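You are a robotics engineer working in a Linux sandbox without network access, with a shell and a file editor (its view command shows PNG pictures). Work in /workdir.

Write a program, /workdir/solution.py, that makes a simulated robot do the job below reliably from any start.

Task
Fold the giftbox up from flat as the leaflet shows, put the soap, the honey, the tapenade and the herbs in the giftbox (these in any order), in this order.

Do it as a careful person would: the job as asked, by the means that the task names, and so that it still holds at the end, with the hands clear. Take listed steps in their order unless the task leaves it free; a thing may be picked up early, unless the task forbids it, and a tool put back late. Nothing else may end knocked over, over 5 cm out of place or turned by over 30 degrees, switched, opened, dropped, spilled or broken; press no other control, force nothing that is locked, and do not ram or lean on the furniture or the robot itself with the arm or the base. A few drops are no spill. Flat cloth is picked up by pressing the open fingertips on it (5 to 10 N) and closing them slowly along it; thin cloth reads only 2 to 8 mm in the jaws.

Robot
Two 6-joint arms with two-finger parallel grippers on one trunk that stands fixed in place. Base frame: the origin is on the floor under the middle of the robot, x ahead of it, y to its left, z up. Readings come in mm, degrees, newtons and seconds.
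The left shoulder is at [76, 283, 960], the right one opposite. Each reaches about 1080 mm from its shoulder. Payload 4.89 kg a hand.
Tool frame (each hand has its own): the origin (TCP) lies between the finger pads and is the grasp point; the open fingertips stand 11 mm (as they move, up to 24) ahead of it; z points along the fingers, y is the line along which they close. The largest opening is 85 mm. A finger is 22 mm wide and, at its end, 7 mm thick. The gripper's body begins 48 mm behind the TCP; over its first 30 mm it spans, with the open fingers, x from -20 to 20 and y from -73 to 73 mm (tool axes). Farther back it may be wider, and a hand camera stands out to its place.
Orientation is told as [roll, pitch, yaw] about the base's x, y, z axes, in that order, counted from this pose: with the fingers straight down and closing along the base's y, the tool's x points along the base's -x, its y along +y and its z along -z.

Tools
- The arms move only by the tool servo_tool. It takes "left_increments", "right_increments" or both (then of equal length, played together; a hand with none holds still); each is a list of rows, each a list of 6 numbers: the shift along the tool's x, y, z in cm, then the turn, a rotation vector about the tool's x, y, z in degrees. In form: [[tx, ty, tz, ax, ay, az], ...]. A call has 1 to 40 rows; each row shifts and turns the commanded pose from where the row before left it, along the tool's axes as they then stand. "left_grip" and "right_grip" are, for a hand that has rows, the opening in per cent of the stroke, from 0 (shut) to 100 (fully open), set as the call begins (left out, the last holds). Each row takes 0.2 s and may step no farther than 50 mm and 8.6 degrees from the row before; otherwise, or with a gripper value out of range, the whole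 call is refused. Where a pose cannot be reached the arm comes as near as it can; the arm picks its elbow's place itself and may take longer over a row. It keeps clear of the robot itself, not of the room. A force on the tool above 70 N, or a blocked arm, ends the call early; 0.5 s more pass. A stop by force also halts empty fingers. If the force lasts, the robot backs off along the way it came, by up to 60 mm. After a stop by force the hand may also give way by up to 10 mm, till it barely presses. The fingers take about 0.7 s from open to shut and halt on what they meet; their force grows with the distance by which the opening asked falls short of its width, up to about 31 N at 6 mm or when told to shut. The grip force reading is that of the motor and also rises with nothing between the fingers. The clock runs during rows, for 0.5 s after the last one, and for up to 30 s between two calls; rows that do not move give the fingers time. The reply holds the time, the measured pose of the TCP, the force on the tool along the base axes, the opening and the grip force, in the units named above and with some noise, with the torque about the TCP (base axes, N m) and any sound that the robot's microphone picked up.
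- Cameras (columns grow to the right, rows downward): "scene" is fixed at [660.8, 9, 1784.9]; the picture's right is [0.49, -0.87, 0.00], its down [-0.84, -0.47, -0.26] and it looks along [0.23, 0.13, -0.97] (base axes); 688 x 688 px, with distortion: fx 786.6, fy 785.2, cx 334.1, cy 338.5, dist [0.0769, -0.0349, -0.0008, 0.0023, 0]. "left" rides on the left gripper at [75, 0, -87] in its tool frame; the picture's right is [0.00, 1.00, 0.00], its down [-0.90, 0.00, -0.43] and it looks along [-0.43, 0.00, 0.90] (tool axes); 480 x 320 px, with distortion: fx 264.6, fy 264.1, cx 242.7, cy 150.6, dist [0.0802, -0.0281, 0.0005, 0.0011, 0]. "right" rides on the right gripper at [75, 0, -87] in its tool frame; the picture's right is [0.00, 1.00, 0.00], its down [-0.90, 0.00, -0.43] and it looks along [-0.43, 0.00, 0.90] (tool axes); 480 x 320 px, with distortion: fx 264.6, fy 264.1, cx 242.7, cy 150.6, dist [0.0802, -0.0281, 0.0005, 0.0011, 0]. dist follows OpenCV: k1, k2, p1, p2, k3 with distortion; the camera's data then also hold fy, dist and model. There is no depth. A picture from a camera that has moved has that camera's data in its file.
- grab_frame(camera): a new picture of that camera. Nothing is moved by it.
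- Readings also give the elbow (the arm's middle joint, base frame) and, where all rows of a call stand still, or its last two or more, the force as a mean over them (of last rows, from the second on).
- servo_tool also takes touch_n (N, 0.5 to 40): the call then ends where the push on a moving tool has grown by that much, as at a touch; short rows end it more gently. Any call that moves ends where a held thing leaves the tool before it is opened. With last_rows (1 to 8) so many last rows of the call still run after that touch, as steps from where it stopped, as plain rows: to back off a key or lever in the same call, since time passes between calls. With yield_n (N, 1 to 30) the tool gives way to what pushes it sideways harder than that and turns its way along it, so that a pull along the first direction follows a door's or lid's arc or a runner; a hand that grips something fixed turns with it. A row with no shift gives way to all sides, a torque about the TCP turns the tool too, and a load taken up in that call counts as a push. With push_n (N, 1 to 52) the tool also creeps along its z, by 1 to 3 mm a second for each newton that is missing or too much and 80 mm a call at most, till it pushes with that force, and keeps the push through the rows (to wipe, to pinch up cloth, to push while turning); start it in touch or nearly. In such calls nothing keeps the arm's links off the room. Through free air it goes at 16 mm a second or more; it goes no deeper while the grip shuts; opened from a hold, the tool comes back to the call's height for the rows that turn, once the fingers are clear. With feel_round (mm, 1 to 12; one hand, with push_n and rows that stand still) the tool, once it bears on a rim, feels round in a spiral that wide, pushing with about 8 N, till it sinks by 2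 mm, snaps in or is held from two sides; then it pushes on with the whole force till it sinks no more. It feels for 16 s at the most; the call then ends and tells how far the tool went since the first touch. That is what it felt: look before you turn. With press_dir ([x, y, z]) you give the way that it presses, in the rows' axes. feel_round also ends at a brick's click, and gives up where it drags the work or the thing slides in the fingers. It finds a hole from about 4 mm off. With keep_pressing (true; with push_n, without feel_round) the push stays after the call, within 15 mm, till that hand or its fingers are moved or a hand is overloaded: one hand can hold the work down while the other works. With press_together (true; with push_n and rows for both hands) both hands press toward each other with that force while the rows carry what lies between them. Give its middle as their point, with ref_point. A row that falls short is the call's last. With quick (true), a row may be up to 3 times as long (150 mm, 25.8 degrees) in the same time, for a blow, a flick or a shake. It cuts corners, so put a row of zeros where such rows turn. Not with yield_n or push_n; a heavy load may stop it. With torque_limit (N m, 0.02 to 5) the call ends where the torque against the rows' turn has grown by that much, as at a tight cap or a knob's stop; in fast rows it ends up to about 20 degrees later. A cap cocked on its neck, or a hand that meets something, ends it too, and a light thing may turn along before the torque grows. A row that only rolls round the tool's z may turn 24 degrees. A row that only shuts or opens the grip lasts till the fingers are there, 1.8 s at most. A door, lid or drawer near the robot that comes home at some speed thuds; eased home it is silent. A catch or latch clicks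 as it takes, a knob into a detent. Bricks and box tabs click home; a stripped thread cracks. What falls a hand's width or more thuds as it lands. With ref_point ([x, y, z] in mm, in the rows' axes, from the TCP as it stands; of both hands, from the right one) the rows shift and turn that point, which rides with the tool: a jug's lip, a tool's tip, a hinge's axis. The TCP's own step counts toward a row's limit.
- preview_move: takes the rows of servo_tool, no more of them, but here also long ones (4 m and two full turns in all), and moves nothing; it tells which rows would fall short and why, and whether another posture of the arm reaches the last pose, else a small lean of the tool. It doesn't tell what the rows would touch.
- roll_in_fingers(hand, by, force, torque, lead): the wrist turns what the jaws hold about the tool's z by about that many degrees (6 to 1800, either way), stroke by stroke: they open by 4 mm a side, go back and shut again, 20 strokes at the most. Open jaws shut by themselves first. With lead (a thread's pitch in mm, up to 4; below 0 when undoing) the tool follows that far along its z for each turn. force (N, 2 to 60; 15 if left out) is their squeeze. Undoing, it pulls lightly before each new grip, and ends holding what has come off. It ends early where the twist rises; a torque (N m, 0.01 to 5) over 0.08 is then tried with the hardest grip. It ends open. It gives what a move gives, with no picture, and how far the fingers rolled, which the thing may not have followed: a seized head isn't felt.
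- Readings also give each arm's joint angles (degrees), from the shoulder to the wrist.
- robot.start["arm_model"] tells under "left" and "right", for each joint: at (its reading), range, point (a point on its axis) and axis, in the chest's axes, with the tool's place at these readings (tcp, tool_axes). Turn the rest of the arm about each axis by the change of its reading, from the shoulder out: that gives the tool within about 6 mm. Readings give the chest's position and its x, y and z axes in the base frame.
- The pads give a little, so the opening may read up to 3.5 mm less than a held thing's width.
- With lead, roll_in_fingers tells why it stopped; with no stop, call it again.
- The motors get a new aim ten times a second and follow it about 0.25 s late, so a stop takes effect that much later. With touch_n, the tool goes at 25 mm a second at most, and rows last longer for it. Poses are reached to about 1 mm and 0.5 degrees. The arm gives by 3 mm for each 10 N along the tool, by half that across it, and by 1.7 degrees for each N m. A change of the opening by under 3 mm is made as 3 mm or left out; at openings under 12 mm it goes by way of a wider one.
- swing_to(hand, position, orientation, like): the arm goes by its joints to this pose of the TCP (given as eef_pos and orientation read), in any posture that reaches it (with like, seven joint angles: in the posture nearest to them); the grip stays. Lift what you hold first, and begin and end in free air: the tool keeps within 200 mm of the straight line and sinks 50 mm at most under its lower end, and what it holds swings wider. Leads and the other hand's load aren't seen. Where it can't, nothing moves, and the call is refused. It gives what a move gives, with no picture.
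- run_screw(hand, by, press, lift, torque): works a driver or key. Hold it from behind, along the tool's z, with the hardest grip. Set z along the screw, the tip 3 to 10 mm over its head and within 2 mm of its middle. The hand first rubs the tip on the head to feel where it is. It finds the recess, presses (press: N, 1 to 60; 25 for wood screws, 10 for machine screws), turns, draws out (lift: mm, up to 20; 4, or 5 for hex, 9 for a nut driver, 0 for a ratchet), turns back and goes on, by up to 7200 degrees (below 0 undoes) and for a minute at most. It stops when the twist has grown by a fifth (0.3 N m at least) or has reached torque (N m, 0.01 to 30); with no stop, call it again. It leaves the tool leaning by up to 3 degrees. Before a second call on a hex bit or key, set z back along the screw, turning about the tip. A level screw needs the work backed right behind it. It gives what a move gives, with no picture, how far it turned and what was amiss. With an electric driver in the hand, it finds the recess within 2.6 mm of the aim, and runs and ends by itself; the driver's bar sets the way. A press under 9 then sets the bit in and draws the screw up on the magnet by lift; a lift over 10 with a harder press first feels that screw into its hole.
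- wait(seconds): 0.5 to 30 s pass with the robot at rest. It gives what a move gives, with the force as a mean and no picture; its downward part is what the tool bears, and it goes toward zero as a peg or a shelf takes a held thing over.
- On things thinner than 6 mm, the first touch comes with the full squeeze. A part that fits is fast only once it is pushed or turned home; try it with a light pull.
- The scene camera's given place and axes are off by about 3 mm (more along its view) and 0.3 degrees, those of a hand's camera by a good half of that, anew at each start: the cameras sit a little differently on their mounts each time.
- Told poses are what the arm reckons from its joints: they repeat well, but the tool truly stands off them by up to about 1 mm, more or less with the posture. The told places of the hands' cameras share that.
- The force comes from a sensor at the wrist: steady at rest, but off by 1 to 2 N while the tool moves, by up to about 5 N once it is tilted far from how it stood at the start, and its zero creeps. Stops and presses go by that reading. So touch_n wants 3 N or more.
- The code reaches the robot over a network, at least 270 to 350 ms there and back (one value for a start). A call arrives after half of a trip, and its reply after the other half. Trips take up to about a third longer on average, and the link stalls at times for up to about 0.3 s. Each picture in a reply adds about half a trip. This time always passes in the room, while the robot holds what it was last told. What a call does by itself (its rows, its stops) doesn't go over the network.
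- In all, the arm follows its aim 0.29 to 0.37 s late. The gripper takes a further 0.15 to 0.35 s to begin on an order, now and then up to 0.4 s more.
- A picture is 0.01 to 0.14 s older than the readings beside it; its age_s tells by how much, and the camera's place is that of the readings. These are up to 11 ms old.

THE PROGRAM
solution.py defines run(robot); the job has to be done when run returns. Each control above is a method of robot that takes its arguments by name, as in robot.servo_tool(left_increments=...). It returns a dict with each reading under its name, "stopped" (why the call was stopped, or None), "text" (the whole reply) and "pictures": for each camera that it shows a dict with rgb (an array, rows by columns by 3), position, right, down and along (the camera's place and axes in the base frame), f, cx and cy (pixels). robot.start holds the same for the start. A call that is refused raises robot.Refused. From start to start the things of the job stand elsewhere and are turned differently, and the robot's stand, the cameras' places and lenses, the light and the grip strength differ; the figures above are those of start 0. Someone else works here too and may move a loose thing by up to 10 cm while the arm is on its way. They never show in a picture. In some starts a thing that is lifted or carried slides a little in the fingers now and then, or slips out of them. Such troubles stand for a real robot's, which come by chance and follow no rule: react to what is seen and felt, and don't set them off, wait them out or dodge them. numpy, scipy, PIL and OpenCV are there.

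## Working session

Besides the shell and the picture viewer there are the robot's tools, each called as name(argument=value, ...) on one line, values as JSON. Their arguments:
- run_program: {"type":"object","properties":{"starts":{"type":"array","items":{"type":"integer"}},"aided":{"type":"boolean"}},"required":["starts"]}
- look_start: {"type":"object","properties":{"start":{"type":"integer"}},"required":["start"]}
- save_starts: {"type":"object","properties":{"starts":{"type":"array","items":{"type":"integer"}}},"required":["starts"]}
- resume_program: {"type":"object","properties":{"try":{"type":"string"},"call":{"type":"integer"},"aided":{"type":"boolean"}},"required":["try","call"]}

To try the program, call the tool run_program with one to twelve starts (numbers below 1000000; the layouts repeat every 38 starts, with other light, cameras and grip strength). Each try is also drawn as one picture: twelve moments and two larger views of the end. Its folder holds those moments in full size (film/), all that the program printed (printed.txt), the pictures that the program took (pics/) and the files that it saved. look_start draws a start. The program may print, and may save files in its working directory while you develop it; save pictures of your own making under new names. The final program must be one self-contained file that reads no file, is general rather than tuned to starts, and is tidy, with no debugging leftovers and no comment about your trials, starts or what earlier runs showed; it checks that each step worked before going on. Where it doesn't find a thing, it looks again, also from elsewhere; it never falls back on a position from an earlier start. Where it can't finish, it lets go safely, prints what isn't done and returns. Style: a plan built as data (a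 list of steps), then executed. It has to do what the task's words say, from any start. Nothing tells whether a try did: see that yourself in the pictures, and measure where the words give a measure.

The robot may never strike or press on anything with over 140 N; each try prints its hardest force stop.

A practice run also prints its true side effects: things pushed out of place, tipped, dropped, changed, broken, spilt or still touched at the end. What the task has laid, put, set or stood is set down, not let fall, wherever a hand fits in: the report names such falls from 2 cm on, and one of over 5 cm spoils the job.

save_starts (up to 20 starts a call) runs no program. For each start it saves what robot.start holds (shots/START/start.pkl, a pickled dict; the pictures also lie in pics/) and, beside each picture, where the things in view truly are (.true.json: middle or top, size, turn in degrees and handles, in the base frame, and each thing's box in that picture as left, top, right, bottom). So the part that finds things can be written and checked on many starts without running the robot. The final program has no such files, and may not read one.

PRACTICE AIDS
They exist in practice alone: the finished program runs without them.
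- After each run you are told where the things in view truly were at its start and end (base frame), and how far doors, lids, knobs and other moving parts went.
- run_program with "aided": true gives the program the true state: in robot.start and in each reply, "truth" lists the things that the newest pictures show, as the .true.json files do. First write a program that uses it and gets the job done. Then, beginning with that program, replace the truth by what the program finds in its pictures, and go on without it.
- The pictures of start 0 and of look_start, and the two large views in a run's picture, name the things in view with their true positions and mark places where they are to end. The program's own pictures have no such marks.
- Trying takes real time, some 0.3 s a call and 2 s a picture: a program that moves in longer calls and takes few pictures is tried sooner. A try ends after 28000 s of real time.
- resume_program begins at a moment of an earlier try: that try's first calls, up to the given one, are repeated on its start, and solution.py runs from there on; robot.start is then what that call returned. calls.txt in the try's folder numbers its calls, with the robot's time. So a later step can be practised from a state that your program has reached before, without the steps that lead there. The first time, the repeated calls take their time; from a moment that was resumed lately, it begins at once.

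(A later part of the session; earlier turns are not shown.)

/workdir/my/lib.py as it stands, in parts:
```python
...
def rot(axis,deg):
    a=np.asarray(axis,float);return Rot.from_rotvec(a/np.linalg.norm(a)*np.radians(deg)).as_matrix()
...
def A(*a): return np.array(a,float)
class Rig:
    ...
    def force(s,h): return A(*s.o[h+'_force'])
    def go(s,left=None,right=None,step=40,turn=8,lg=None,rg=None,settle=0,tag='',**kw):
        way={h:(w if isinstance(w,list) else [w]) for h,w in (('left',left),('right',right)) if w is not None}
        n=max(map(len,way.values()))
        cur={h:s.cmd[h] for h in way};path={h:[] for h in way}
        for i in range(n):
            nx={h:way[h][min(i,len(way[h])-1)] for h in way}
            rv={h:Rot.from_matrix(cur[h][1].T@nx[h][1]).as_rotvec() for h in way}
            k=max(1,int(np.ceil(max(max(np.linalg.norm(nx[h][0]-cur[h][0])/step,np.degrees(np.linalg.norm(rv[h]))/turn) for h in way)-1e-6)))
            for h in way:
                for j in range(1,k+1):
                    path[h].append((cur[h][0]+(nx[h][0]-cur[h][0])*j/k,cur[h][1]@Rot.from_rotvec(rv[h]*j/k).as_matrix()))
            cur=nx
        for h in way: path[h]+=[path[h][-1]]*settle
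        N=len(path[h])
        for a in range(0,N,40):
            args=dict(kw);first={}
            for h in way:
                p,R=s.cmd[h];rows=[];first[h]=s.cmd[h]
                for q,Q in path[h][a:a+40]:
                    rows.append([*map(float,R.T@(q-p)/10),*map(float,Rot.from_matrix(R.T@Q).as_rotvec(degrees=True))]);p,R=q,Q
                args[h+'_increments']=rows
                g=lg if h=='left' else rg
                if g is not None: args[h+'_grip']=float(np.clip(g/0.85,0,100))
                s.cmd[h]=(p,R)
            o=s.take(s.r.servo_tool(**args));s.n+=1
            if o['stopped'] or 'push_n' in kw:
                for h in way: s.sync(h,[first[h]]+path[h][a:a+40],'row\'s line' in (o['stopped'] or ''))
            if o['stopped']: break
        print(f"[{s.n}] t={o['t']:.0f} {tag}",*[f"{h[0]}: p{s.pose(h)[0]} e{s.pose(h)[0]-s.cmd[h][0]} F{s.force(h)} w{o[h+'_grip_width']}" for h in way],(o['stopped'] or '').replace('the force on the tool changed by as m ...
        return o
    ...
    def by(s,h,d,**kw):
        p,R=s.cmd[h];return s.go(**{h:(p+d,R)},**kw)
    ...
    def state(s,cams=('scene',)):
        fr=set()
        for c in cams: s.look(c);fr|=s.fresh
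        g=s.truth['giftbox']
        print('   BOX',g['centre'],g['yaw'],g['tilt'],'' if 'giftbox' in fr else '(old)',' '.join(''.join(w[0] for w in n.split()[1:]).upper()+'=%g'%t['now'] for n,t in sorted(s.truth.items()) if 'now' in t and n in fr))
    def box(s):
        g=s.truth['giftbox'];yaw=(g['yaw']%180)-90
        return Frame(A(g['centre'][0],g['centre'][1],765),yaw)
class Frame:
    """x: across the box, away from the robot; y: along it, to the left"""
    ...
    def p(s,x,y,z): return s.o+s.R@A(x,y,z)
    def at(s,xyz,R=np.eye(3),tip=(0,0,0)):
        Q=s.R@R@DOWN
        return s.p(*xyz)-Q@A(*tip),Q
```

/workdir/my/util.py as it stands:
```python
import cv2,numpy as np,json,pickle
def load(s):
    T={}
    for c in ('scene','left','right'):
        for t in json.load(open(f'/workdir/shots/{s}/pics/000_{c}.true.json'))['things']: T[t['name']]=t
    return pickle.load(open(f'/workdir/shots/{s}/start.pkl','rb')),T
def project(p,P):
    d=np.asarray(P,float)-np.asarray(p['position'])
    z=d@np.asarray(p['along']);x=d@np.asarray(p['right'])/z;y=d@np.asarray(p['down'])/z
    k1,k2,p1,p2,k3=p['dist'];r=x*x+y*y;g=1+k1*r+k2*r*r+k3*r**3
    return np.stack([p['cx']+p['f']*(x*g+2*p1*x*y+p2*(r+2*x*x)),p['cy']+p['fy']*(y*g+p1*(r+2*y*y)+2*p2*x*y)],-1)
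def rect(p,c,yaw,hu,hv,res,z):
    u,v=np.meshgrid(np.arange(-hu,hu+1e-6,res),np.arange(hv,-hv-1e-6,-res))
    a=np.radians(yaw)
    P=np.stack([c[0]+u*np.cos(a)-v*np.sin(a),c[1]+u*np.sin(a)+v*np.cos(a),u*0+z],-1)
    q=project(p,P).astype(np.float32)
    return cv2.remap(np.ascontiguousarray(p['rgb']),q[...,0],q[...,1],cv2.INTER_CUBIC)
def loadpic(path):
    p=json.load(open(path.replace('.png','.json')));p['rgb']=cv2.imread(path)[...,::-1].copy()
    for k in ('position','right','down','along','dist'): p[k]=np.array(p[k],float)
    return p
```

run_program(starts=[0], aided=true)

```text
start 0: the program ran to its end; ended at 50 s after 28 calls; force stops 0; side effects: gift is still touched; picture: runs/004_start0/film.png
truly, at the start (base frame, mm): giftbox middle [806.0, 87.0, 766.0], turned -96.0 degrees; soap middle [1000.0, 225.0, 786.0], turned -74.0 degrees; giftbox inside top [810.0, 87.0, 767.0], turned -96.0 degrees; honey middle [997.0, 335.0, 796.0], turned -89.0 degrees; tapenade middle [986.0, -142.0, 796.0], turned -91.0 degrees; herbs middle [988.0, -32.0, 798.0], turned -91.0 degrees; giftbox left front ear middle [737.0, 210.0, 766.0], turned to 0.0 degrees (shut 90.0, open 0.0); giftbox left inner wall middle [823.0, 248.0, 766.0], turned to 0.0 degrees (shut 90.0, open 0.0); giftbox left wall top middle [820.0, 224.0, 766.0], turned to 0.0 degrees (shut 90.0, open 0.0); giftbox left outer wall middle [818.0, 200.0, 766.0], turned to 0.0 degrees (shut 90.0, open 0.0); giftbox right front ear middle [713.0, -18.0, 766.0], turned to 0.0 degrees (shut 90.0, open 0.0); giftbox front wall middle [723.0, 96.0, 766.0], turned to 0.0 degrees (shut 90.0, open 0.0); giftbox right inner wall middle [789.0, -73.0, 766.0], turned to 0.0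 degrees (shut 90.0, open 0.0); giftbox right wall top middle [792.0, -49.0, 766.0], turned to 0.0 degrees (shut 90.0, open 0.0); giftbox left back ear middle [899.0, 193.0, 766.0], turned to 0.0 degrees (shut 90.0, open 0.0); giftbox right outer wall middle [794.0, -25.0, 766.0], turned to 0.0 degrees (shut 90.0, open 0.0)
truly, at the end (base frame, mm): giftbox middle [810.0, 87.0, 766.0], turned -96.0 degrees; soap middle [1000.0, 225.0, 786.0], turned -74.0 degrees; giftbox inside top [814.0, 87.0, 767.0], turned -96.0 degrees; honey middle [997.0, 335.0, 796.0], turned -89.0 degrees; tapenade middle [986.0, -142.0, 796.0], turned -91.0 degrees; herbs middle [988.0, -32.0, 798.0], turned -91.0 degrees; giftbox back wall middle [892.0, 78.0, 766.0], turned to 0.0 degrees (shut 90.0, open 0.0); giftbox front wall middle [727.0, 96.0, 766.0], turned to 0.5 degrees (shut 90.0, open 0.0); giftbox left outer wall middle [821.0, 200.0, 766.0], turned to 0.0 degrees (shut 90.0, open 0.0); giftbox left back ear middle [903.0, 193.0, 766.0], turned to 0.0 degrees (shut 90.0, open 0.0); giftbox right front ear middle [717.0, -19.0, 766.0], turned to 0.0 degrees (shut 90.0, open 0.0); giftbox right outer wall middle [798.0, -25.0, 766.0], turned to 0.0 degrees (shut 90.0, open 0.0); giftbox left front ear middle [741.0, 210.0, 766.0], turned to 0.0 degrees (shut 90.0, open 0.0); giftbox right back ear middle [879.0, -36.0, 766.0], turned to 0.0 degrees (shut 90.0, open 0.0); giftbox left wall top middle [824.0, 224.0, 766.0], turned to -0.0 degrees (shut 90.0, open 0.0); giftbox right wall top middle [795.0, -49.0, 766.0], turned to -0.0 degrees (shut 90.0, open 0.0)
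truly, parts that move: giftbox left front ear turns from 90 (shut) to 0 (open) degrees: 0 at the start, 0 to 0 on the way, 0 at the end; giftbox left inner wall turns from 90 (shut) to 0 (open) degrees: 0 at the start, 0 to 0 on the way, 0 at the end; giftbox left wall top turns from 90 (shut) to 0 (open) degrees: 0 at the start, 0 to 0 on the way, -0 at the end; giftbox left outer wall turns from 90 (shut) to 0 (open) degrees: 0 at the start, 0 to 0 on the way, 0 at the end; giftbox right front ear turns from 90 (shut) to 0 (open) degrees: 0 at the start, 0 to 0 on the way, 0 at the end; giftbox front wall turns from 90 (shut) to 0 (open) degrees: 0 at the start, 0 to 0.5 on the way, 0.5 at the end; giftbox right inner wall turns from 90 (shut) to 0 (open) degrees: 0 at the start, 0 to 0 on the way, 0 at the end; giftbox right wall top turns from 90 (shut) to 0 (open) degrees: 0 at the start, 0 to 0 on the way, -0 at the end
[1] t=3  l: p[846.9  88.8 848.8] e[ 0.5  0.1 -0.5] F[-0.7  1.9  0.3] w0.0 r: p[676.2   0.2 988.4] e[-0.   0.1 -0.6] F[ 0.1 -0.3 -0.2] w0.0 
[2] t=5  l: p[846.7  88.9 797.6] e[0.3 0.2 0.3] F[-1.   1.2  1.1] w0.0 r: p[686.6  99.9 797.6] e[-0.1  0.4  0.6] F[0.1 0.  0. ] w0.0 
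[3] t=8  l: p[846.8  89.3 790.2] e[0.4 0.6 0. ] F[-0.7  1.4  1.6] w0.0 stopped in row 11 (left hand): touch
[4] t=10  l: p[846.8  89.4 789.3] e[0.4 0.7 5.1] F[-3.7  2.  10.3] w0.0 
[5] t=14  r: p[686.1  98.9 788.6] e[-0.6 -0.6  0. ] F[-0.2 -0.1  0.4] w0.0 stopped in row 12 (right hand): touch
[6] t=15  r: p[686.2  99.  788.6] e[-0.5 -0.5 -0.5] F[-0.4  0.3 -0.2] w0.0 
[7] t=17  r: p[687.1  99.8 788.5] e[-0.4  0.3 -0.6] F[-0.5  0.1  0.1] w0.0 
[8] t=18  r: p[688.5  99.1 788.6] e[ 0.3 -0.3 -0.5] F[-0.3  0.3 -0.1] w0.0 
[9] t=20  r: p[688.5  99.1 788.6] e[-0.5 -0.2 -0.5] F[-0.4  0.1  0.1] w0.0 
[10] t=22  r: p[689.7  98.8 788.7] e[-0.1 -0.4 -0.4] F[-0.2  0.   0. ] w0.0 
[11] t=23  r: p[689.7  98.8 788.8] e[-0.9 -0.3 -0.3] F[-0.5 -0.1  0.1] w0.0 
[12] t=25  r: p[690.6  99.2 788.7] e[-0.8  0.2 -0.4] F[-0.5  0.2  0.2] w0.0 
[13] t=26  r: p[691.5  99.  788.8] e[-0.7  0.  -0.3] F[-2.7  0.3 -0.4] w0.0 
[14] t=28  r: p[692.4  98.9 789. ] e[-0.6  0.  -0.1] F[-2.6  0.7 -0.3] w0.0 
[15] t=30  r: p[692.4  98.9 789. ] e[-1.4  0.1 -0.1] F[-2.6  0.7 -0.3] w0.0 
[16] t=31  r: p[694.4  99.1 789.4] e[-0.2  0.4  0.3] F[-2.9  0.3 -0.1] w0.0 
[17] t=33 3 r: p[694.4  98.9 791.5] e[-0.3  0.2  0.1] F[-0.3  0.5 -0.4] w0.0 
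[18] t=35 6 r: p[694.3  98.9 793.3] e[-0.6  0.2 -0.4] F[-0.4 -0.4 -0.7] w0.0 
[19] t=37 10 r: p[694.9  99.3 797. ] e[-0.4  0.7  0.3] F[0.  0.4 0.2] w0.0 
   BOX [810.0, 87.0, 766.0] -96.0 0  BW=0 FW=0.5 LBE=0 LFE=0 LOW=0 LWT=-0 RBE=0 RFE=0 ROW=0 RWT=-0
[21] t=39 15 r: p[696.4  98.8 800.1] e[ 0.3  0.2 -0.4] F[-0.3 -0.2 -0.7] w0.0 
[22] t=42 20 r: p[697.5  98.2 803.3] e[ 0.2 -0.2 -0.8] F[-0.2  0.  -1.1] w0.0 
   BOX [810.0, 87.0, 766.0] -96.0 0  BW=0 FW=0.5 LBE=0 LFE=0 LOW=0 LWT=-0 RBE=0 RFE=0 ROW=0 RWT=-0
[24] t=44 25 r: p[698.   98.7 806.6] e[-0.7  0.4 -1.1] F[-0.1  0.1 -0.3] w0.0 
[25] t=46 30 r: p[700.3  98.8 810.7] e[-0.2  0.7 -0.4] F[ 0.2  0.3 -0.8] w0.0 
[26] t=49 40 r: p[704.4  98.  816. ] e[-0.5  0.4 -1.4] F[-0.5  0.3 -0.3] w0.0 
   BOX [810.0, 87.0, 766.0] -96.0 0  BW=0 FW=0.5 LBE=0 LFE=0 LOW=0 LWT=-0 RBE=0 RFE=0 ROW=0 RWT=-0
   BOX [810.0, 87.0, 766.0] -96.0 0  BW=0 FW=0.5 LBE=0 LFE=0 LOW=0 LWT=-0 RBE=0 RFE=0 ROW=0 RWT=-0
```

```bash
cd /workdir; python3 - <<'E'
s=open('my/lib.py').read()
s=s.replace("""w{o[h+'_grip_width']}" for h in way],""","""w{o[h+'_grip_width']}" for h in way],*[f"({h[0]}F{s.force(h)})" for h in s.cmd if h not in way],""")
open('my/lib.py','w').write(s)
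E
cat > my/e2.py <<'E'
def run(robot):
    g=Rig(robot);B=g.box()
    RL=rot(X,-30)
    g.go(left=B.at((40,0,60),RL,(0,7,24)),right=B.at((-107,-100,200),tip=(-11,0,24)),lg=0,rg=0)
    g.go(left=B.at((40,0,8),RL,(0,7,24)),right=B.at((-107,0,8),tip=(-11,0,24)))
    g.by('left',-12*Z,touch_n=4,step=1)
    o=g.by('left',0*Z,settle=8,push_n=25,press_dir=list(g.cmd['left'][1].T@-Z),keep_pressing=True);print(o['text'][-300:])
    g.by('right',-12*Z,touch_n=4,step=1);g.by('right',0.3*Z,settle=2)
    ex=B.R@X
    for i in range(10):
        g.by('right',ex*1,settle=2)
        if g.force('right')@ex<-6: break
    p0,R=g.cmd['right']
    for a in (3,6,10,15,20,25,30,40):
        g.go(right=(p0+ex*44*(1-np.cos(np.radians(a)))+Z*44*np.sin(np.radians(a)),R),step=1.5,settle=2,tag=a)
        if a in (10,20,40): g.state(('right',))
E
cat my/lib.py my/e2.py > solution.py
```

```text
(no output)
```

run_program(starts=[0], aided=true)

```text
start 0: the program ran to its end; ended at 44 s after 22 calls; force stops 0; side effects: gift is still touched; picture: runs/005_start0/film.png
truly, at the start (base frame, mm): giftbox middle [806.0, 87.0, 766.0], turned -96.0 degrees; soap middle [1000.0, 225.0, 786.0], turned -74.0 degrees; giftbox inside top [810.0, 87.0, 767.0], turned -96.0 degrees; honey middle [997.0, 335.0, 796.0], turned -89.0 degrees; tapenade middle [986.0, -142.0, 796.0], turned -91.0 degrees; herbs middle [988.0, -32.0, 798.0], turned -91.0 degrees; giftbox left front ear middle [737.0, 210.0, 766.0], turned to 0.0 degrees (shut 90.0, open 0.0); giftbox left inner wall middle [823.0, 248.0, 766.0], turned to 0.0 degrees (shut 90.0, open 0.0); giftbox left wall top middle [820.0, 224.0, 766.0], turned to 0.0 degrees (shut 90.0, open 0.0); giftbox left outer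 wall middle [818.0, 200.0, 766.0], turned to 0.0 degrees (shut 90.0, open 0.0); giftbox right front ear middle [713.0, -18.0, 766.0], turned to 0.0 degrees (shut 90.0, open 0.0); giftbox front wall middle [723.0, 96.0, 766.0], turned to 0.0 degrees (shut 90.0, open 0.0); giftbox right inner wall middle [789.0, -73.0, 766.0], turned to 0.0 degrees (shut 90.0, open 0.0); giftbox right wall top middle [792.0, -49.0, 766.0], turned to 0.0 degrees (shut 90.0, open 0.0); giftbox left back ear middle [899.0, 193.0, 766.0], turned to 0.0 degrees (shut 90.0, open 0.0); giftbox right outer wall middle [794.0, -25.0, 766.0], turned to 0.0 degrees (shut 90.0, open 0.0)
truly, at the end (base frame, mm): giftbox middle [807.0, 87.0, 766.0], turned -96.0 degrees; soap middle [1000.0, 225.0, 786.0], turned -74.0 degrees; giftbox inside top [811.0, 87.0, 767.0], turned -96.0 degrees; honey middle [997.0, 335.0, 796.0], turned -89.0 degrees; tapenade middle [986.0, -142.0, 796.0], turned -91.0 degrees; herbs middle [988.0, -32.0, 798.0], turned -91.0 degrees; giftbox back wall middle [890.0, 79.0, 766.0], turned to 0.0 degrees (shut 90.0, open 0.0); giftbox front wall middle [725.0, 96.0, 766.0], turned to 0.6 degrees (shut 90.0, open 0.0); giftbox left outer wall middle [819.0, 200.0, 766.0], turned to 0.0 degrees (shut 90.0, open 0.0); giftbox left back ear middle [900.0, 193.0, 766.0], turned to 0.0 degrees (shut 90.0, open 0.0); giftbox right front ear middle [714.0, -18.0, 766.0], turned to -0.0 degrees (shut 90.0, open 0.0); giftbox left front ear middle [738.0, 210.0, 766.0], turned to -0.0 degrees (shut 90.0, open 0.0); giftbox right outer wall middle [795.0, -25.0, 766.0], turned to 0.0 degrees (shut 90.0, open 0.0); giftbox right back ear middle [876.0, -35.0, 766.0], turned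 to 0.0 degrees (shut 90.0, open 0.0); giftbox left wall top middle [822.0, 224.0, 766.0], turned to -0.0 degrees (shut 90.0, open 0.0); giftbox right wall top middle [793.0, -49.0, 766.0], turned to -0.0 degrees (shut 90.0, open 0.0)
truly, parts that move: giftbox left front ear turns from 90 (shut) to 0 (open) degrees: 0 at the start, 0 to 0 on the way, -0 at the end; giftbox left inner wall turns from 90 (shut) to 0 (open) degrees: 0 at the start, 0 to 0 on the way, 0 at the end; giftbox left wall top turns from 90 (shut) to 0 (open) degrees: 0 at the start, 0 to 0 on the way, -0 at the end; giftbox left outer wall turns from 90 (shut) to 0 (open) degrees: 0 at the start, 0 to 0 on the way, 0 at the end; giftbox right front ear turns from 90 (shut) to 0 (open) degrees: 0 at the start, 0 to 0 on the way, -0 at the end; giftbox front wall turns from 90 (shut) to 0 (open) degrees: 0 at the start, 0 to 4.1 on the way, 0.6 at the end; giftbox right inner wall turns from 90 (shut) to 0 (open) degrees: 0 at the start, 0 to 0 on the way, 0 at the end; giftbox right wall top turns from 90 (shut) to 0 (open) degrees: 0 at the start, 0 to 0 on the way, -0 at the end
.1] F[ 0.2 -0.2 -0.2] w0.0 
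[2] t=5  l: p[846.6  89.2 797.9] e[0.2 0.5 0.6] F[-0.7  1.3  0.8] w0.0 r: p[688.8 100.2 797.2] e[0.2 0.9 0.2] F[-0.1 -0.2 -0.1] w0.0 
[3] t=8  l: p[846.8  88.9 790.2] e[0.4 0.2 0. ] F[-0.9  1.4  2. ] w0.0 (rF[-0.3  0.   0. ]) stopped in row 12 (left hand): touch
[4] t=11  l: p[847.   89.2 788.6] e[0. 0. 0.] F[-8.   2.4 25.5] w0.0 (rF[ 0.  -0.2  0.1]) 
th: 0.0
right_grip_force: 23.1
right_joint angles: [30.1, 55.2, 0.0, 59.4, 114.3, 90.0, 36.1]
right_elbow: [357.9, -238.9, 1203.0]
left joints allow a turn about the tool's z of: [170.0, -170.0]
chest position: [-0.7, 0.1, 959.9]
chest axes: [[1.0, 0.0, 0.0009], [0.0, 1.0, 0.0], [-0.0009, 0.0, 1.0]]
[5] t=15  r: p[688.1 100.1 788.6] e[-0.5  0.8  0. ] F[ 0.1 -1.1  1.4] w0.0 (lF[-7.5  2.  25.3]) stopped in row 12 (right hand): touch
[6] t=17  r: p[688.2  99.7 788.6] e[-0.4  0.4 -0.3] F[-0.3  0.   0. ] w0.0 (lF[-7.5  2.5 25.6]) 
[7] t=19  r: p[689.8  99.7 788.6] e[ 0.2  0.5 -0.3] F[-0.8  0.2  0.9] w0.0 (lF[-7.   1.9 25.6]) 
[8] t=20  r: p[690.5  99.4 788.7] e[-0.1  0.3 -0.2] F[-1.   0.5  1.3] w0.0 (lF[-6.8  2.2 25.3]) 
[9] t=22  r: p[690.9  99.4 788.5] e[-0.7  0.4 -0.4] F[-1.6 -0.6  1. ] w0.0 (lF[-6.7  1.8 25. ]) 
[10] t=24  r: p[691.2  99.6 788.5] e[-1.4  0.7 -0.4] F[-5.3 -0.7  1.7] w0.0 (lF[-5.9  2.  24.7]) 
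[11] t=25  r: p[691.3  99.6 788.5] e[-2.3  0.8 -0.4] F[-6.7  0.6  1.8] w0.0 (lF[-5.7  2.2 24.7]) 
[12] t=27 3 r: p[691.7  99.7 789.4] e[-2.   0.9 -1.8] F[-5.9  0.8 -0.9] w0.0 (lF[-4.9  1.7 24.8]) 
[13] t=29 6 r: p[692.   99.7 791.8] e[-1.9  0.9 -1.7] F[-4.7 -0.1 -1. ] w0.0 (lF[-4.5  1.8 25. ]) 
[14] t=31 10 r: p[694.5  99.  795.8] e[ 0.2  0.3 -0.7] F[-0.4 -0.1 -0.1] w0.0 (lF[-4.5  2.1 24.7]) 
   BOX [807.0, 87.0, 766.0] -96.0 0  BW=0 FW=0.6 LBE=0 LFE=-0 LOW=0 LWT=-0 RBE=0 RFE=0 ROW=0 RWT=-0
[16] t=34 15 r: p[695.   98.7 799.4] e[-0.1  0.  -0.9] F[-0.2  0.3 -0.1] w0.0 (lF[-4.6  1.7 24.8]) 
[17] t=36 20 r: p[696.2  98.7 802.8] e[-0.1  0.2 -1.1] F[-0.4  0.2 -0.1] w0.0 (lF[-4.2  1.8 25.1]) 
   BOX [807.0, 87.0, 766.0] -96.0 0  BW=0 FW=0.6 LBE=0 LFE=-0 LOW=0 LWT=-0 RBE=0 RFE=0 ROW=0 RWT=-0
[19] t=38 25 r: p[697.4  98.7 806.9] e[-0.3  0.3 -0.6] F[-0.1  0.1 -0.8] w0.0 (lF[-4.3  1.5 24.7]) 
[20] t=40 30 r: p[699.1  99.2 809.7] e[-0.4  1.  -1.2] F[-0.3  0.  -0.1] w0.0 (lF[-4.2  1.7 24.7]) 
[21] t=43 40 r: p[703.8  98.1 815.4] e[-0.1  0.4 -1.8] F[-0.4 -0.1 -0.6] w0.0 (lF[-4.2  1.7 24.3]) 
   BOX [807.0, 87.0, 766.0] -96.0 0  BW=0 FW=0.6 LBE=0 LFE=-0 LOW=0 LWT=-0 RBE=0 RFE=-0 ROW=0 RWT=-0
```

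```bash
cd /workdir; cat > my/e2.py <<'E'
def run(robot):
    g=Rig(robot);B=g.box()
    RL=rot(X,-40)
    g.go(left=B.at((40,20,60),RL,(0,7,24)),right=B.at((-107,-100,200),tip=(-11,0,24)),lg=0,rg=0)
    g.go(left=B.at((40,20,8),RL,(0,7,24)),right=B.at((-107,0,8),tip=(-11,0,24)))
    g.by('left',-12*Z,touch_n=4,step=1)
    o=g.by('left',0*Z,settle=8,push_n=30,press_dir=list(g.cmd['left'][1].T@-Z),keep_pressing=True)
    g.by('right',-12*Z,touch_n=4,step=1);g.by('right',0.3*Z,settle=2)
    ex=B.R@X
    for i in range(10):
        g.by('right',ex*1.5,settle=2)
        if g.force('right')@ex<-6: break
    p0,R=g.cmd['right']
    g.go(right=[(p0+ex*44*(1-np.cos(np.radians(a)))+Z*44*np.sin(np.radians(a)),R) for a in (15,30,40)],settle=2)
    g.state(('right',))
    for a in (60,90,105,120,135):
        x=-61-22/np.tan(np.radians(a))
        g.go(right=B.at((x,0,23),tip=(-11,0,24)),step=4,settle=3,tag=a)
        g.state(('right',))
        g.go(right=B.at((-105,0,15),tip=(-11,0,24)),step=10,settle=3)
        g.state(('right',))
        robot.wait(seconds=10)
        g.state(('right',))
    robot.wait(seconds=30)
    g.state(('right','scene'))
E
cat my/lib.py my/e2.py > solution.py
```

```text
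(no output)
```

run_program(starts=[0], aided=true)

```text
start 0: the program ran to its end; ended at 156 s after 45 calls; force stops 0; side effects: gift is still touched; picture: runs/006_start0/film.png
truly, at the start (base frame, mm): giftbox middle [806.0, 87.0, 766.0], turned -96.0 degrees; soap middle [1000.0, 225.0, 786.0], turned -74.0 degrees; giftbox inside top [810.0, 87.0, 767.0], turned -96.0 degrees; honey middle [997.0, 335.0, 796.0], turned -89.0 degrees; tapenade middle [986.0, -142.0, 796.0], turned -91.0 degrees; herbs middle [988.0, -32.0, 798.0], turned -91.0 degrees; giftbox left front ear middle [737.0, 210.0, 766.0], turned to 0.0 degrees (shut 90.0, open 0.0); giftbox left inner wall middle [823.0, 248.0, 766.0], turned to 0.0 degrees (shut 90.0, open 0.0); giftbox left wall top middle [820.0, 224.0, 766.0], turned to 0.0 degrees (shut 90.0, open 0.0); giftbox left outer wall middle [818.0, 200.0, 766.0], turned to 0.0 degrees (shut 90.0, open 0.0); giftbox right front ear middle [713.0, -18.0, 766.0], turned to 0.0 degrees (shut 90.0, open 0.0); giftbox front wall middle [723.0, 96.0, 766.0], turned to 0.0 degrees (shut 90.0, open 0.0); giftbox right inner wall middle [789.0, -73.0, 766.0], turned to 0.0 degrees (shut 90.0, open 0.0); giftbox right wall top middle [792.0, -49.0, 766.0], turned to 0.0 degrees (shut 90.0, open 0.0); giftbox left back ear middle [899.0, 193.0, 766.0], turned to 0.0 degrees (shut 90.0, open 0.0); giftbox right outer wall middle [794.0, -25.0, 766.0], turned to 0.0 degrees (shut 90.0, open 0.0)
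truly, at the end (base frame, mm): giftbox middle [809.0, 87.0, 766.0], turned -96.0 degrees; soap middle [1000.0, 225.0, 786.0], turned -74.0 degrees; giftbox inside top [813.0, 87.0, 767.0], turned -96.0 degrees; honey middle [997.0, 335.0, 796.0], turned -89.0 degrees; tapenade middle [986.0, -142.0, 796.0], turned -91.0 degrees; herbs middle [988.0, -32.0, 798.0], turned -91.0 degrees; giftbox front wall middle [726.0, 96.0, 766.0], turned to 0.0 degrees (shut 90.0, open 0.0); giftbox back wall middle [891.0, 79.0, 766.0], turned to 0.0 degrees (shut 90.0, open 0.0); giftbox left outer wall middle [820.0, 199.0, 766.0], turned to 0.0 degrees (shut 90.0, open 0.0); giftbox left back ear middle [902.0, 193.0, 766.0], turned to 0.0 degrees (shut 90.0, open 0.0); giftbox left wall top middle [823.0, 224.0, 766.0], turned to -0.0 degrees (shut 90.0, open 0.0); giftbox right front ear middle [716.0, -19.0, 766.0], turned to 0.0 degrees (shut 90.0, open 0.0); giftbox left front ear middle [739.0, 210.0, 766.0], turned to 0.0 degrees (shut 90.0, open 0.0); giftbox left inner wall middle [825.0, 247.0, 766.0], turned to -0.0 degrees (shut 90.0, open 0.0); giftbox right outer wall middle [797.0, -25.0, 766.0], turned to 0.0 degrees (shut 90.0, open 0.0); giftbox right back ear middle [878.0, -36.0, 766.0], turned to 0.0 degrees (shut 90.0, open 0.0)
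truly, parts that move: giftbox left front ear turns from 90 (shut) to 0 (open) degrees: 0 at the start, 0 to 0 on the way, 0 at the end; giftbox left inner wall turns from 90 (shut) to 0 (open) degrees: 0 at the start, 0 to 0 on the way, -0 at the end; giftbox left wall top turns from 90 (shut) to 0 (open) degrees: 0 at the start, 0 to 0 on the way, -0 at the end; giftbox left outer wall turns from 90 (shut) to 0 (open) degrees: 0 at the start, 0 to 0 on the way, 0 at the end; giftbox right front ear turns from 90 (shut) to 0 (open) degrees: 0 at the start, 0 to 0 on the way, 0 at the end; giftbox front wall turns from 90 (shut) to 0 (open) degrees: 0 at the start, 0 to 0 on the way, 0 at the end; giftbox right inner wall turns from 90 (shut) to 0 (open) degrees: 0 at the start, 0 to 0 on the way, 0 at the end; giftbox right wall top turns from 90 (shut) to 0 (open) degrees: 0 at the start, 0 to 0 on the way, 0 at the end
 -0.2 -0.7] w0.0 (lF[-3.3  2.8 29.7]) 
   BOX [808.0, 87.0, 766.0] -96.0 0  BW=0 FW=0 LBE=0.1 LFE=0 LIW=-0 LOW=0 LWT=0 RBE=0 RFE=0 ROW=0
[15] t=32  r: p[691.2  99.8 803. ] e[ 0.6  0.7 -1. ] F[-0.4  0.2 -0.1] w0.0 (lF[-3.6  3.1 29.9]) 
   BOX [808.0, 87.0, 766.0] -96.0 0  BW=0 FW=0 LBE=0.1 LFE=0 LIW=-0 LOW=0 LWT=0 RBE=0 RFE=0 ROW=0
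   BOX [808.0, 87.0, 766.0] -96.0 0  BW=0 FW=0 LBE=0.1 LFE=0 LIW=-0 LOW=0 LWT=-0 RBE=0 RFE=0 ROW=0
[18] t=48 90 r: p[734.7  95.1 811.6] e[ 0.3  0.6 -0.4] F[-0.6  0.  -0.4] w0.0 (lF[-3.1  3.2 30. ]) 
   BOX [808.0, 87.0, 766.0] -96.0 0  BW=0 FW=0 LBE=0.1 LFE=0 LIW=-0 LOW=0 LWT=-0 RBE=0 RFE=0 ROW=0
[20] t=51  r: p[691.1  99.6 803.7] e[ 0.5  0.5 -0.3] F[-0.1  0.1 -0.2] w0.0 (lF[-3.   2.9 29.8]) 
   BOX [808.0, 87.0, 766.0] -96.0 0  BW=0 FW=0 LBE=0.1 LFE=0 LIW=-0 LOW=0 LWT=-0 RBE=0 RFE=0 ROW=0
   BOX [808.0, 87.0, 766.0] -96.0 0  BW=0 FW=0 LBE=0.1 LFE=0 LIW=-0 LOW=0 LWT=-0 RBE=0 RFE=0 ROW=0
[23] t=67 105 r: p[740.1  94.4 810.7] e[-0.2  0.5 -1.3] F[-0.4  0.6 -0.5] w0.0 (lF[-2.5  2.6 29.7]) 
   BOX [808.0, 87.0, 766.0] -96.0 0  BW=0 FW=0 LBE=0.1 LFE=0 LIW=-0 LOW=0 LWT=-0 RBE=0 RFE=0 ROW=0
[25] t=71  r: p[690.6  99.3 803.5] e[-0.   0.2 -0.5] F[0.  0.6 0. ] w0.0 (lF[-2.4  2.4 29.6]) 
   BOX [808.0, 87.0, 766.0] -96.0 0  BW=0 FW=0 LBE=0.1 LFE=0 LIW=-0 LOW=0 LWT=-0 RBE=0 RFE=0 ROW=0
   BOX [808.0, 87.0, 766.0] -96.0 0  BW=0 FW=0 LBE=0.1 LFE=0 LIW=-0 LOW=0 LWT=-0 RBE=0 RFE=0 ROW=0
[28] t=87 120 r: p[747.4  93.8 810.7] e[ 0.4  0.6 -1.3] F[-0.5  0.3 -0.3] w0.0 (lF[-1.8  2.6 29.7]) 
   BOX [808.0, 87.0, 766.0] -96.0 0  BW=0 FW=0 LBE=0.1 LFE=0 LIW=-0 LOW=0 LWT=-0 RBE=0 RFE=0 ROW=0
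[30] t=91  r: p[691.   99.3 802.9] e[ 0.4  0.2 -1.1] F[0.1 0.2 0.1] w0.0 (lF[-1.9  2.5 29.3]) 
   BOX [808.0, 87.0, 766.0] -96.0 0  BW=0 FW=0 LBE=0.1 LFE=0 LIW=-0 LOW=0 LWT=-0 RBE=0 RFE=0 ROW=0
   BOX [808.0, 87.0, 766.0] -96.0 0  BW=0 FW=0 LBE=0 LFE=0 LIW=-0 LOW=0 LWT=-0 RBE=0 RFE=0 ROW=0
[33] t=108 135 r: p[756.9  92.1 811.7] e[ 0.6 -0.1 -0.3] F[-0.9  0.3 -0.5] w0.0 (lF[-1.5  2.7 29.7]) 
   BOX [808.0, 87.0, 766.0] -96.0 0  BW=0 FW=0 LBE=0 LFE=0 LIW=-0 LOW=0 LWT=-0 RBE=0 RFE=0 ROW=0
[35] t=112  r: p[691.4  99.5 803.9] e[ 0.8  0.4 -0.1] F[ 0.3  0.2 -0.3] w0.0 (lF[-1.7  2.2 29.3]) 
   BOX [808.0, 87.0, 766.0] -96.0 0  BW=0 FW=0 LBE=0 LFE=0 LIW=-0 LOW=0 LWT=-0 RBE=0 RFE=0 ROW=0
   BOX [809.0, 87.0, 766.0] -96.0 0  BW=0 FW=0 LBE=0 LFE=0 LIW=-0 LOW=0 LWT=-0 RBE=0 RFE=0 ROW=0
   BOX [809.0, 87.0, 766.0] -96.0 0  BW=0 FW=0 LBE=0 LFE=0 LIW=-0 LOW=0 LWT=-0 RBE=0 RFE=0 ROW=0
```

```bash
cd /workdir; head -12 runs/006_start0/printed.txt | cut -c1-150
```

```text
[1] t=3  l: p[848.7 112.6 848. ] e[-0.2 -0.1  0.1] F[-0.6  2.1  0.7] w0.0 r: p[677.6   0.6 988.9] e[-0.6  0.7 -0.1] F[-0.4  0.1 -0.1] w0.0 
[2] t=5  l: p[848.8 112.9 796.6] e[-0.1  0.2  0.7] F[-0.9  1.8  1. ] w0.0 r: p[688.7 100.  797.3] e[0.1 0.7 0.3] F[-0.2 -0.4 -0.3] w0.0 
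[3] t=8  l: p[849.2 112.8 788.5] e[0.3 0.1 0. ] F[-1.3  1.3  2. ] w0.0 (rF[-0.5 -0.2  0. ]) stopped in row 12 (left hand): touch
[4] t=11  l: p[849.5 112.8 787.7] e[0. 0. 0.] F[-9.3  1.5 29.4] w0.0 (rF[ 0.2  0.  -0.1]) 
[5] t=15  r: p[688.6 100.  788.6] e[-0.   0.7  0. ] F[-0.4 -0.8  1.3] w0.0 (lF[-8.8  1.8 29.3]) stopped in row 12 (right hand): touch
[6] t=17  r: p[688.3  99.5 788.6] e[-0.3  0.2 -0.3] F[-0.3 -0.4  1.1] w0.0 (lF[-8.6  1.9 29.2]) 
[7] t=19  r: p[689.8  99.6 788.7] e[-0.3  0.4 -0.2] F[-0.7  0.4  1.4] w0.0 (lF[-8.4  2.2 29.4]) 
[8] t=20  r: p[691.3  99.6 788.4] e[-0.3  0.6 -0.5] F[-0.8  0.1  0.8] w0.0 (lF[-8.1  1.4 28.9]) 
[9] t=22  r: p[691.5  99.7 788.4] e[-1.6  0.8 -0.5] F[-4.9 -0.7  1.8] w0.0 (lF[-7.3  2.1 29.1]) 
[10] t=24  r: p[692.5  99.8 788.8] e[-2.1  1.1 -0.1] F[-6.9 -0.6  1.3] w0.0 (lF[-5.   2.  28.1]) 
[11] t=26  r: p[705.   98.  815.8] e[ 0.1  0.4 -1.4] F[-0.3  0.2 -0.2] w0.0 (lF[-3.9  3.  29.7]) 
   BOX [808.0, 87.0, 766.0] -96.0 0  BW=0 FW=0 LBE=0.1 LFE=0 LIW=-0 LOW=0 LWT=0 RBE=0 RFE=0 ROW=0
```

```bash
cd /workdir; cat > my/vis0.py <<'E'
def project(p,P):
    d=np.asarray(P,float)-np.asarray(p['position'])
    z=d@np.asarray(p['along']);x=d@np.asarray(p['right'])/z;y=d@np.asarray(p['down'])/z
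    k1,k2,p1,p2,k3=p['dist'];r=x*x+y*y;g=1+k1*r+k2*r*r+k3*r**3
    q=np.stack([p['cx']+p['f']*(x*g+2*p1*x*y+p2*(r+2*x*x)),p['cy']+p['fy']*(y*g+p1*(r+2*y*y)+2*p2*x*y)],-1)
    q[(z<10)|(r>2)]=-99
    return q
def sample(p,P,img=None):
    q=project(p,P).astype(np.float32)
    img=p['rgb'].astype(np.float32) if img is None else img
    return cv2.remap(img,q[...,0],q[...,1],cv2.INTER_LINEAR,borderMode=cv2.BORDER_CONSTANT,borderValue=(np.nan,)*4)
def find_edge(p,c,z):
    best=None
    xs=np.arange(-330,-40,2.);ys=np.arange(-400,401,8.)
    for yaw in np.arange(-8,8.1,.4):
        F=Frame(A(c[0],c[1],z),yaw)
        P=F.o+xs[:,None,None]*F.R[:,0]+ys[None,:,None]*F.R[:,1]
        im=np.log(sample(p,P)+8)
        f=im[...,0]+im[...,1]-im[...,2]
        d=np.minimum(f[3:-3]-f[1:-5],f[6:]-f[:-6])
        ok=np.isfinite(d)
        sc=np.where(ok,np.clip(d,-.3,.3),0).sum(1)/np.maximum(ok.sum(1),40)
        i=sc.argmax()
        if best is None or sc[i]>best[0]: best=(sc[i],Frame(F.p(xs[i+2],0,0),yaw))
    return best
E
cat my/lib.py my/vis0.py > my/t.py; cat >> my/t.py <<'E'
from util import load
for s in range(0,40):
    d,T=load(s);c=T['giftbox']['centre']
    sc,E=find_edge(d['pictures']['scene'],c,765)
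    near=min((np.array(T[n]['centre'])-E.o)@E.R[:,0] for n in ('soap','honey','herbs','tapenade'))
    print(s,round(float(sc),2),E.o[:2],round(E.yaw,1),'goods',round(near),'cam',d['pictures']['scene']['position'].round(),d['left_eef_pos'],d['right_eef_pos'])
E
cd my; python3 t.py; cd ..
cat > my/e3.py <<'E'
def run(robot):
    g=Rig(robot);B=g.box()
    _,E=find_edge(robot.start['pictures']['scene'],B.o,765)
    g.go(right=B.at((0,0,8),tip=(0,0,12)))
    g.by('right',-12*Z,touch_n=4,step=1);g.by('right',-3*Z,settle=2)
    z=g.cmd['right'][0][2]-765
    g.go(right=E.at((72,0,z)),step=10,turn=3,settle=2)
    g.by('right',60*Z)
    g.state(('right',));B=g.box();print(E.p(72,0,0),E.yaw)
    RL=rot(X,-40)
    RR=rot(Y,-35)@rot(Z,90)
    tip=(0,-7,24)
    g.go(left=B.at((40,20,60),RL,(0,7,24)),right=B.at((-125,0,30),RR,tip),lg=0,rg=0)
    print(g.cmd['right'][1])
    g.go(left=B.at((40,20,8),RL,(0,7,24)),right=B.at((-115,0,-15),RR,tip))
    g.by('left',-12*Z,touch_n=4,step=1);g.by('left',-5*Z,settle=2)
    g.go(right=[B.at(p,RR,tip) for p in ((-97,0,-15),(-92,0,0),(-85,0,12))],step=4,settle=2)
    g.state(('right',))
    for a in (60,90,105,120,135):
        x=-61-20/np.tan(np.radians(a))
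        g.go(right=B.at((x,0,21),RR,tip),step=4,settle=3,tag=a)
        g.state(('right',))
        g.go(right=B.at((-105,0,15),RR,tip),step=10,settle=3)
        g.state(('right',))
        robot.wait(seconds=10)
        g.state(('right',))
    robot.wait(seconds=30)
    g.state(('right','scene'))
E
cat my/lib.py my/vis0.py my/e3.py > solution.py
```

```text
0 0.27 [646.1  91.5] -1.6 goods 344 cam [ 661.    9. 1785.] [664.7, 353.6, 1078.0] [535.2, -166.8, 1078.9]
1 0.21 [652.1 232.7] -1.6 goods 340 cam [ 616.  242. 1714.] [644.5, 414.9, 1042.0] [554.6, -82.4, 1005.8]
2 0.25 [594.  196.9] -0.8 goods 344 cam [ 487.   88. 1709.] [529.0, 391.9, 1028.8] [545.4, -129.3, 1020.0]
3 0.29 [644.  116.5] -1.2 goods 346 cam [ 605. -110. 1762.] [519.7, 349.8, 1100.3] [574.6, -199.5, 1000.4]
4 0.15 [645.   54.9] -0.8 goods 340 cam [ 512.  -45. 1697.] [524.5, 197.8, 1016.7] [539.4, -151.9, 1096.2]
5 0.28 [600.   29.6] -1.2 goods 288 cam [ 631.   93. 1737.] [673.2, 340.6, 1044.8] [541.8, -144.3, 1015.8]
6 0.21 [647.1  35.7] -1.6 goods 341 cam [ 620. -159. 1761.] [685.3, 392.2, 1059.6] [525.0, -196.8, 1063.8]
7 0.21 [649.   33.9] -1.2 goods 319 cam [ 709.   34. 1799.] [667.1, 316.5, 1003.5] [521.5, -205.7, 1030.8]
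8 0.21 [644.   29.8] -1.2 goods 306 cam [ 572.  -93. 1709.] [573.3, 269.5, 1087.1] [611.2, -204.2, 1013.7]
9 0.27 [646.   15.1] -1.2 goods 333 cam [ 708.   96. 1746.] [530.4, 183.6, 1022.1] [627.8, -193.2, 1062.2]
10 0.3 [653.  109.3] -0.8 goods 337 cam [ 674.   43. 1779.] [672.6, 418.1, 1019.0] [545.6, -129.8, 1108.8]
11 0.21 [599.   67.7] -1.6 goods 314 cam [ 633.   10. 1776.] [581.7, 311.5, 1084.4] [702.8, -296.5, 1001.5]
12 0.27 [646.   26.8] -1.2 goods 337 cam [ 471.   29. 1710.] [684.6, 317.7, 1005.9] [532.4, -175.3, 1101.5]
13 0.23 [650.    3.7] -1.2 goods 276 cam [ 487.  -57. 1728.] [594.9, 190.1, 1057.5] [689.7, -343.5, 1021.7]
14 0.12 [646.   98.1] -1.2 goods 345 cam [ 394.  -36. 2074.] [581.0, 269.9, 1087.3] [529.4, -182.8, 1100.8]
15 0.17 [598.   59.3] -1.2 goods 334 cam [ 555. -154. 1726.] [642.5, 273.9, 1054.0] [644.4, -253.3, 1020.9]
16 0.27 [651.  231.3] -1.2 goods 330 cam [ 665.  356. 1725.] [514.3, 306.7, 1105.0] [582.3, -125.4, 1016.8]
17 0.3 [653.  146.6] -1.2 goods 320 cam [ 645.  207. 1788.] [561.9, 308.3, 1039.4] [544.1, -135.0, 1017.6]
18 0.21 [597.1  17.5] -1.6 goods 297 cam [ 644.   68. 1724.] [522.0, 204.3, 1044.3] [599.6, -183.1, 1053.7]
19 0.28 [597.1  18.7] -1.6 goods 310 cam [ 651.   48. 1762.] [493.8, 264.8, 1084.9] [575.2, -208.6, 1097.6]
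20 0.3 [650.  150.1] -1.2 goods 316 cam [ 588.   63. 1718.] [677.5, 323.1, 1077.3] [550.4, -105.9, 1008.4]
21 0.28 [596.  147.4] -1.2 goods 333 cam [ 646.  204. 1770.] [518.8, 404.5, 1029.7] [584.0, -159.9, 1090.6]
22 0.3 [595.  172.1] -1.2 goods 311 cam [ 615.  -52. 1725.] [517.2, 296.2, 1078.6] [549.2, -111.5, 1070.7]
23 0.25 [590.    7.6] -1.2 goods 338 cam [ 362.   81. 2018.] [662.4, 340.1, 1010.0] [691.4, -314.2, 1038.1]
24 0.26 [598.  118.2] -1.2 goods 323 cam [ 583. -195. 1708.] [654.9, 280.2, 1010.6] [699.5, -294.7, 1041.9]
25 0.23 [646.   66.1] -1.2 goods 314 cam [ 701.  121. 1730.] [643.8, 289.7, 1080.5] [579.0, -175.4, 1052.2]
26 0.23 [645.   36.7] -1.2 goods 345 cam [ 684.  -19. 1782.] [633.8, 259.3, 1098.7] [520.7, -207.6, 1086.1]
27 0.26 [597.   81.3] -0.8 goods 317 cam [ 644.  299. 1697.] [581.3, 243.0, 1089.7] [534.4, -168.9, 1102.5]
28 0.26 [649.   93.4] -1.2 goods 339 cam [ 599.   81. 1800.] [583.9, 293.1, 1023.7] [516.7, -217.1, 1102.6]
29 0.2 [636.   51.5] -1.2 goods 353 cam [ 336. -802. 1611.] [661.5, 276.8, 1052.0] [588.2, -208.6, 1108.4]
30 0.3 [594.  -10.2] -1.2 goods 345 cam [ 524. -115. 1749.] [542.5, 258.8, 1026.5] [515.4, -220.3, 1088.1]
31 0.27 [641.  -39.4] -1.2 goods 336 cam [ 697. -185. 1726.] [552.8, 230.6, 1085.5] [683.1, -262.0, 1047.1]
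32 0.25 [598.   78.6] -1.2 goods 338 cam [ 629. -185. 1692.] [568.8, 234.4, 1097.3] [537.9, -158.8, 1035.2]
33 0.27 [650.  179.5] -1.2 goods 265 cam [ 370.  -38. 1916.] [610.6, 330.7, 1083.9] [415.2, -578.9, 1079.9]
34 0.21 [649.   48.2] -1.2 goods 294 cam [ 589.  -83. 1719.] [630.7, 290.3, 1046.9] [540.6, -148.7, 1035.7]
35 0.24 [650.1 223.6] -1.6 goods 289 cam [ 482.   68. 1716.] [545.0, 402.2, 1033.8] [550.2, -106.7, 1104.5]
36 0.24 [597.   -8.7] -1.2 goods 342 cam [ 616.  317. 1680.] [560.5, 237.8, 1070.9] [581.9, -220.4, 1105.4]
37 0.28 [649.   47.5] -1.6 goods 329 cam [ 704. -176. 1746.] [599.7, 331.2, 1040.9] [566.2, -221.3, 1077.5]
38 0.23 [648.   90.3] -1.2 goods 342 cam [ 617.  247. 1735.] [611.6, 286.9, 1059.8] [543.2, -138.7, 1049.9]
39 0.27 [650.1 232.8] -1.6 goods 342 cam [ 647.   64. 1772.] [637.9, 466.7, 1068.9] [628.6, -189.0, 1084.7]
```

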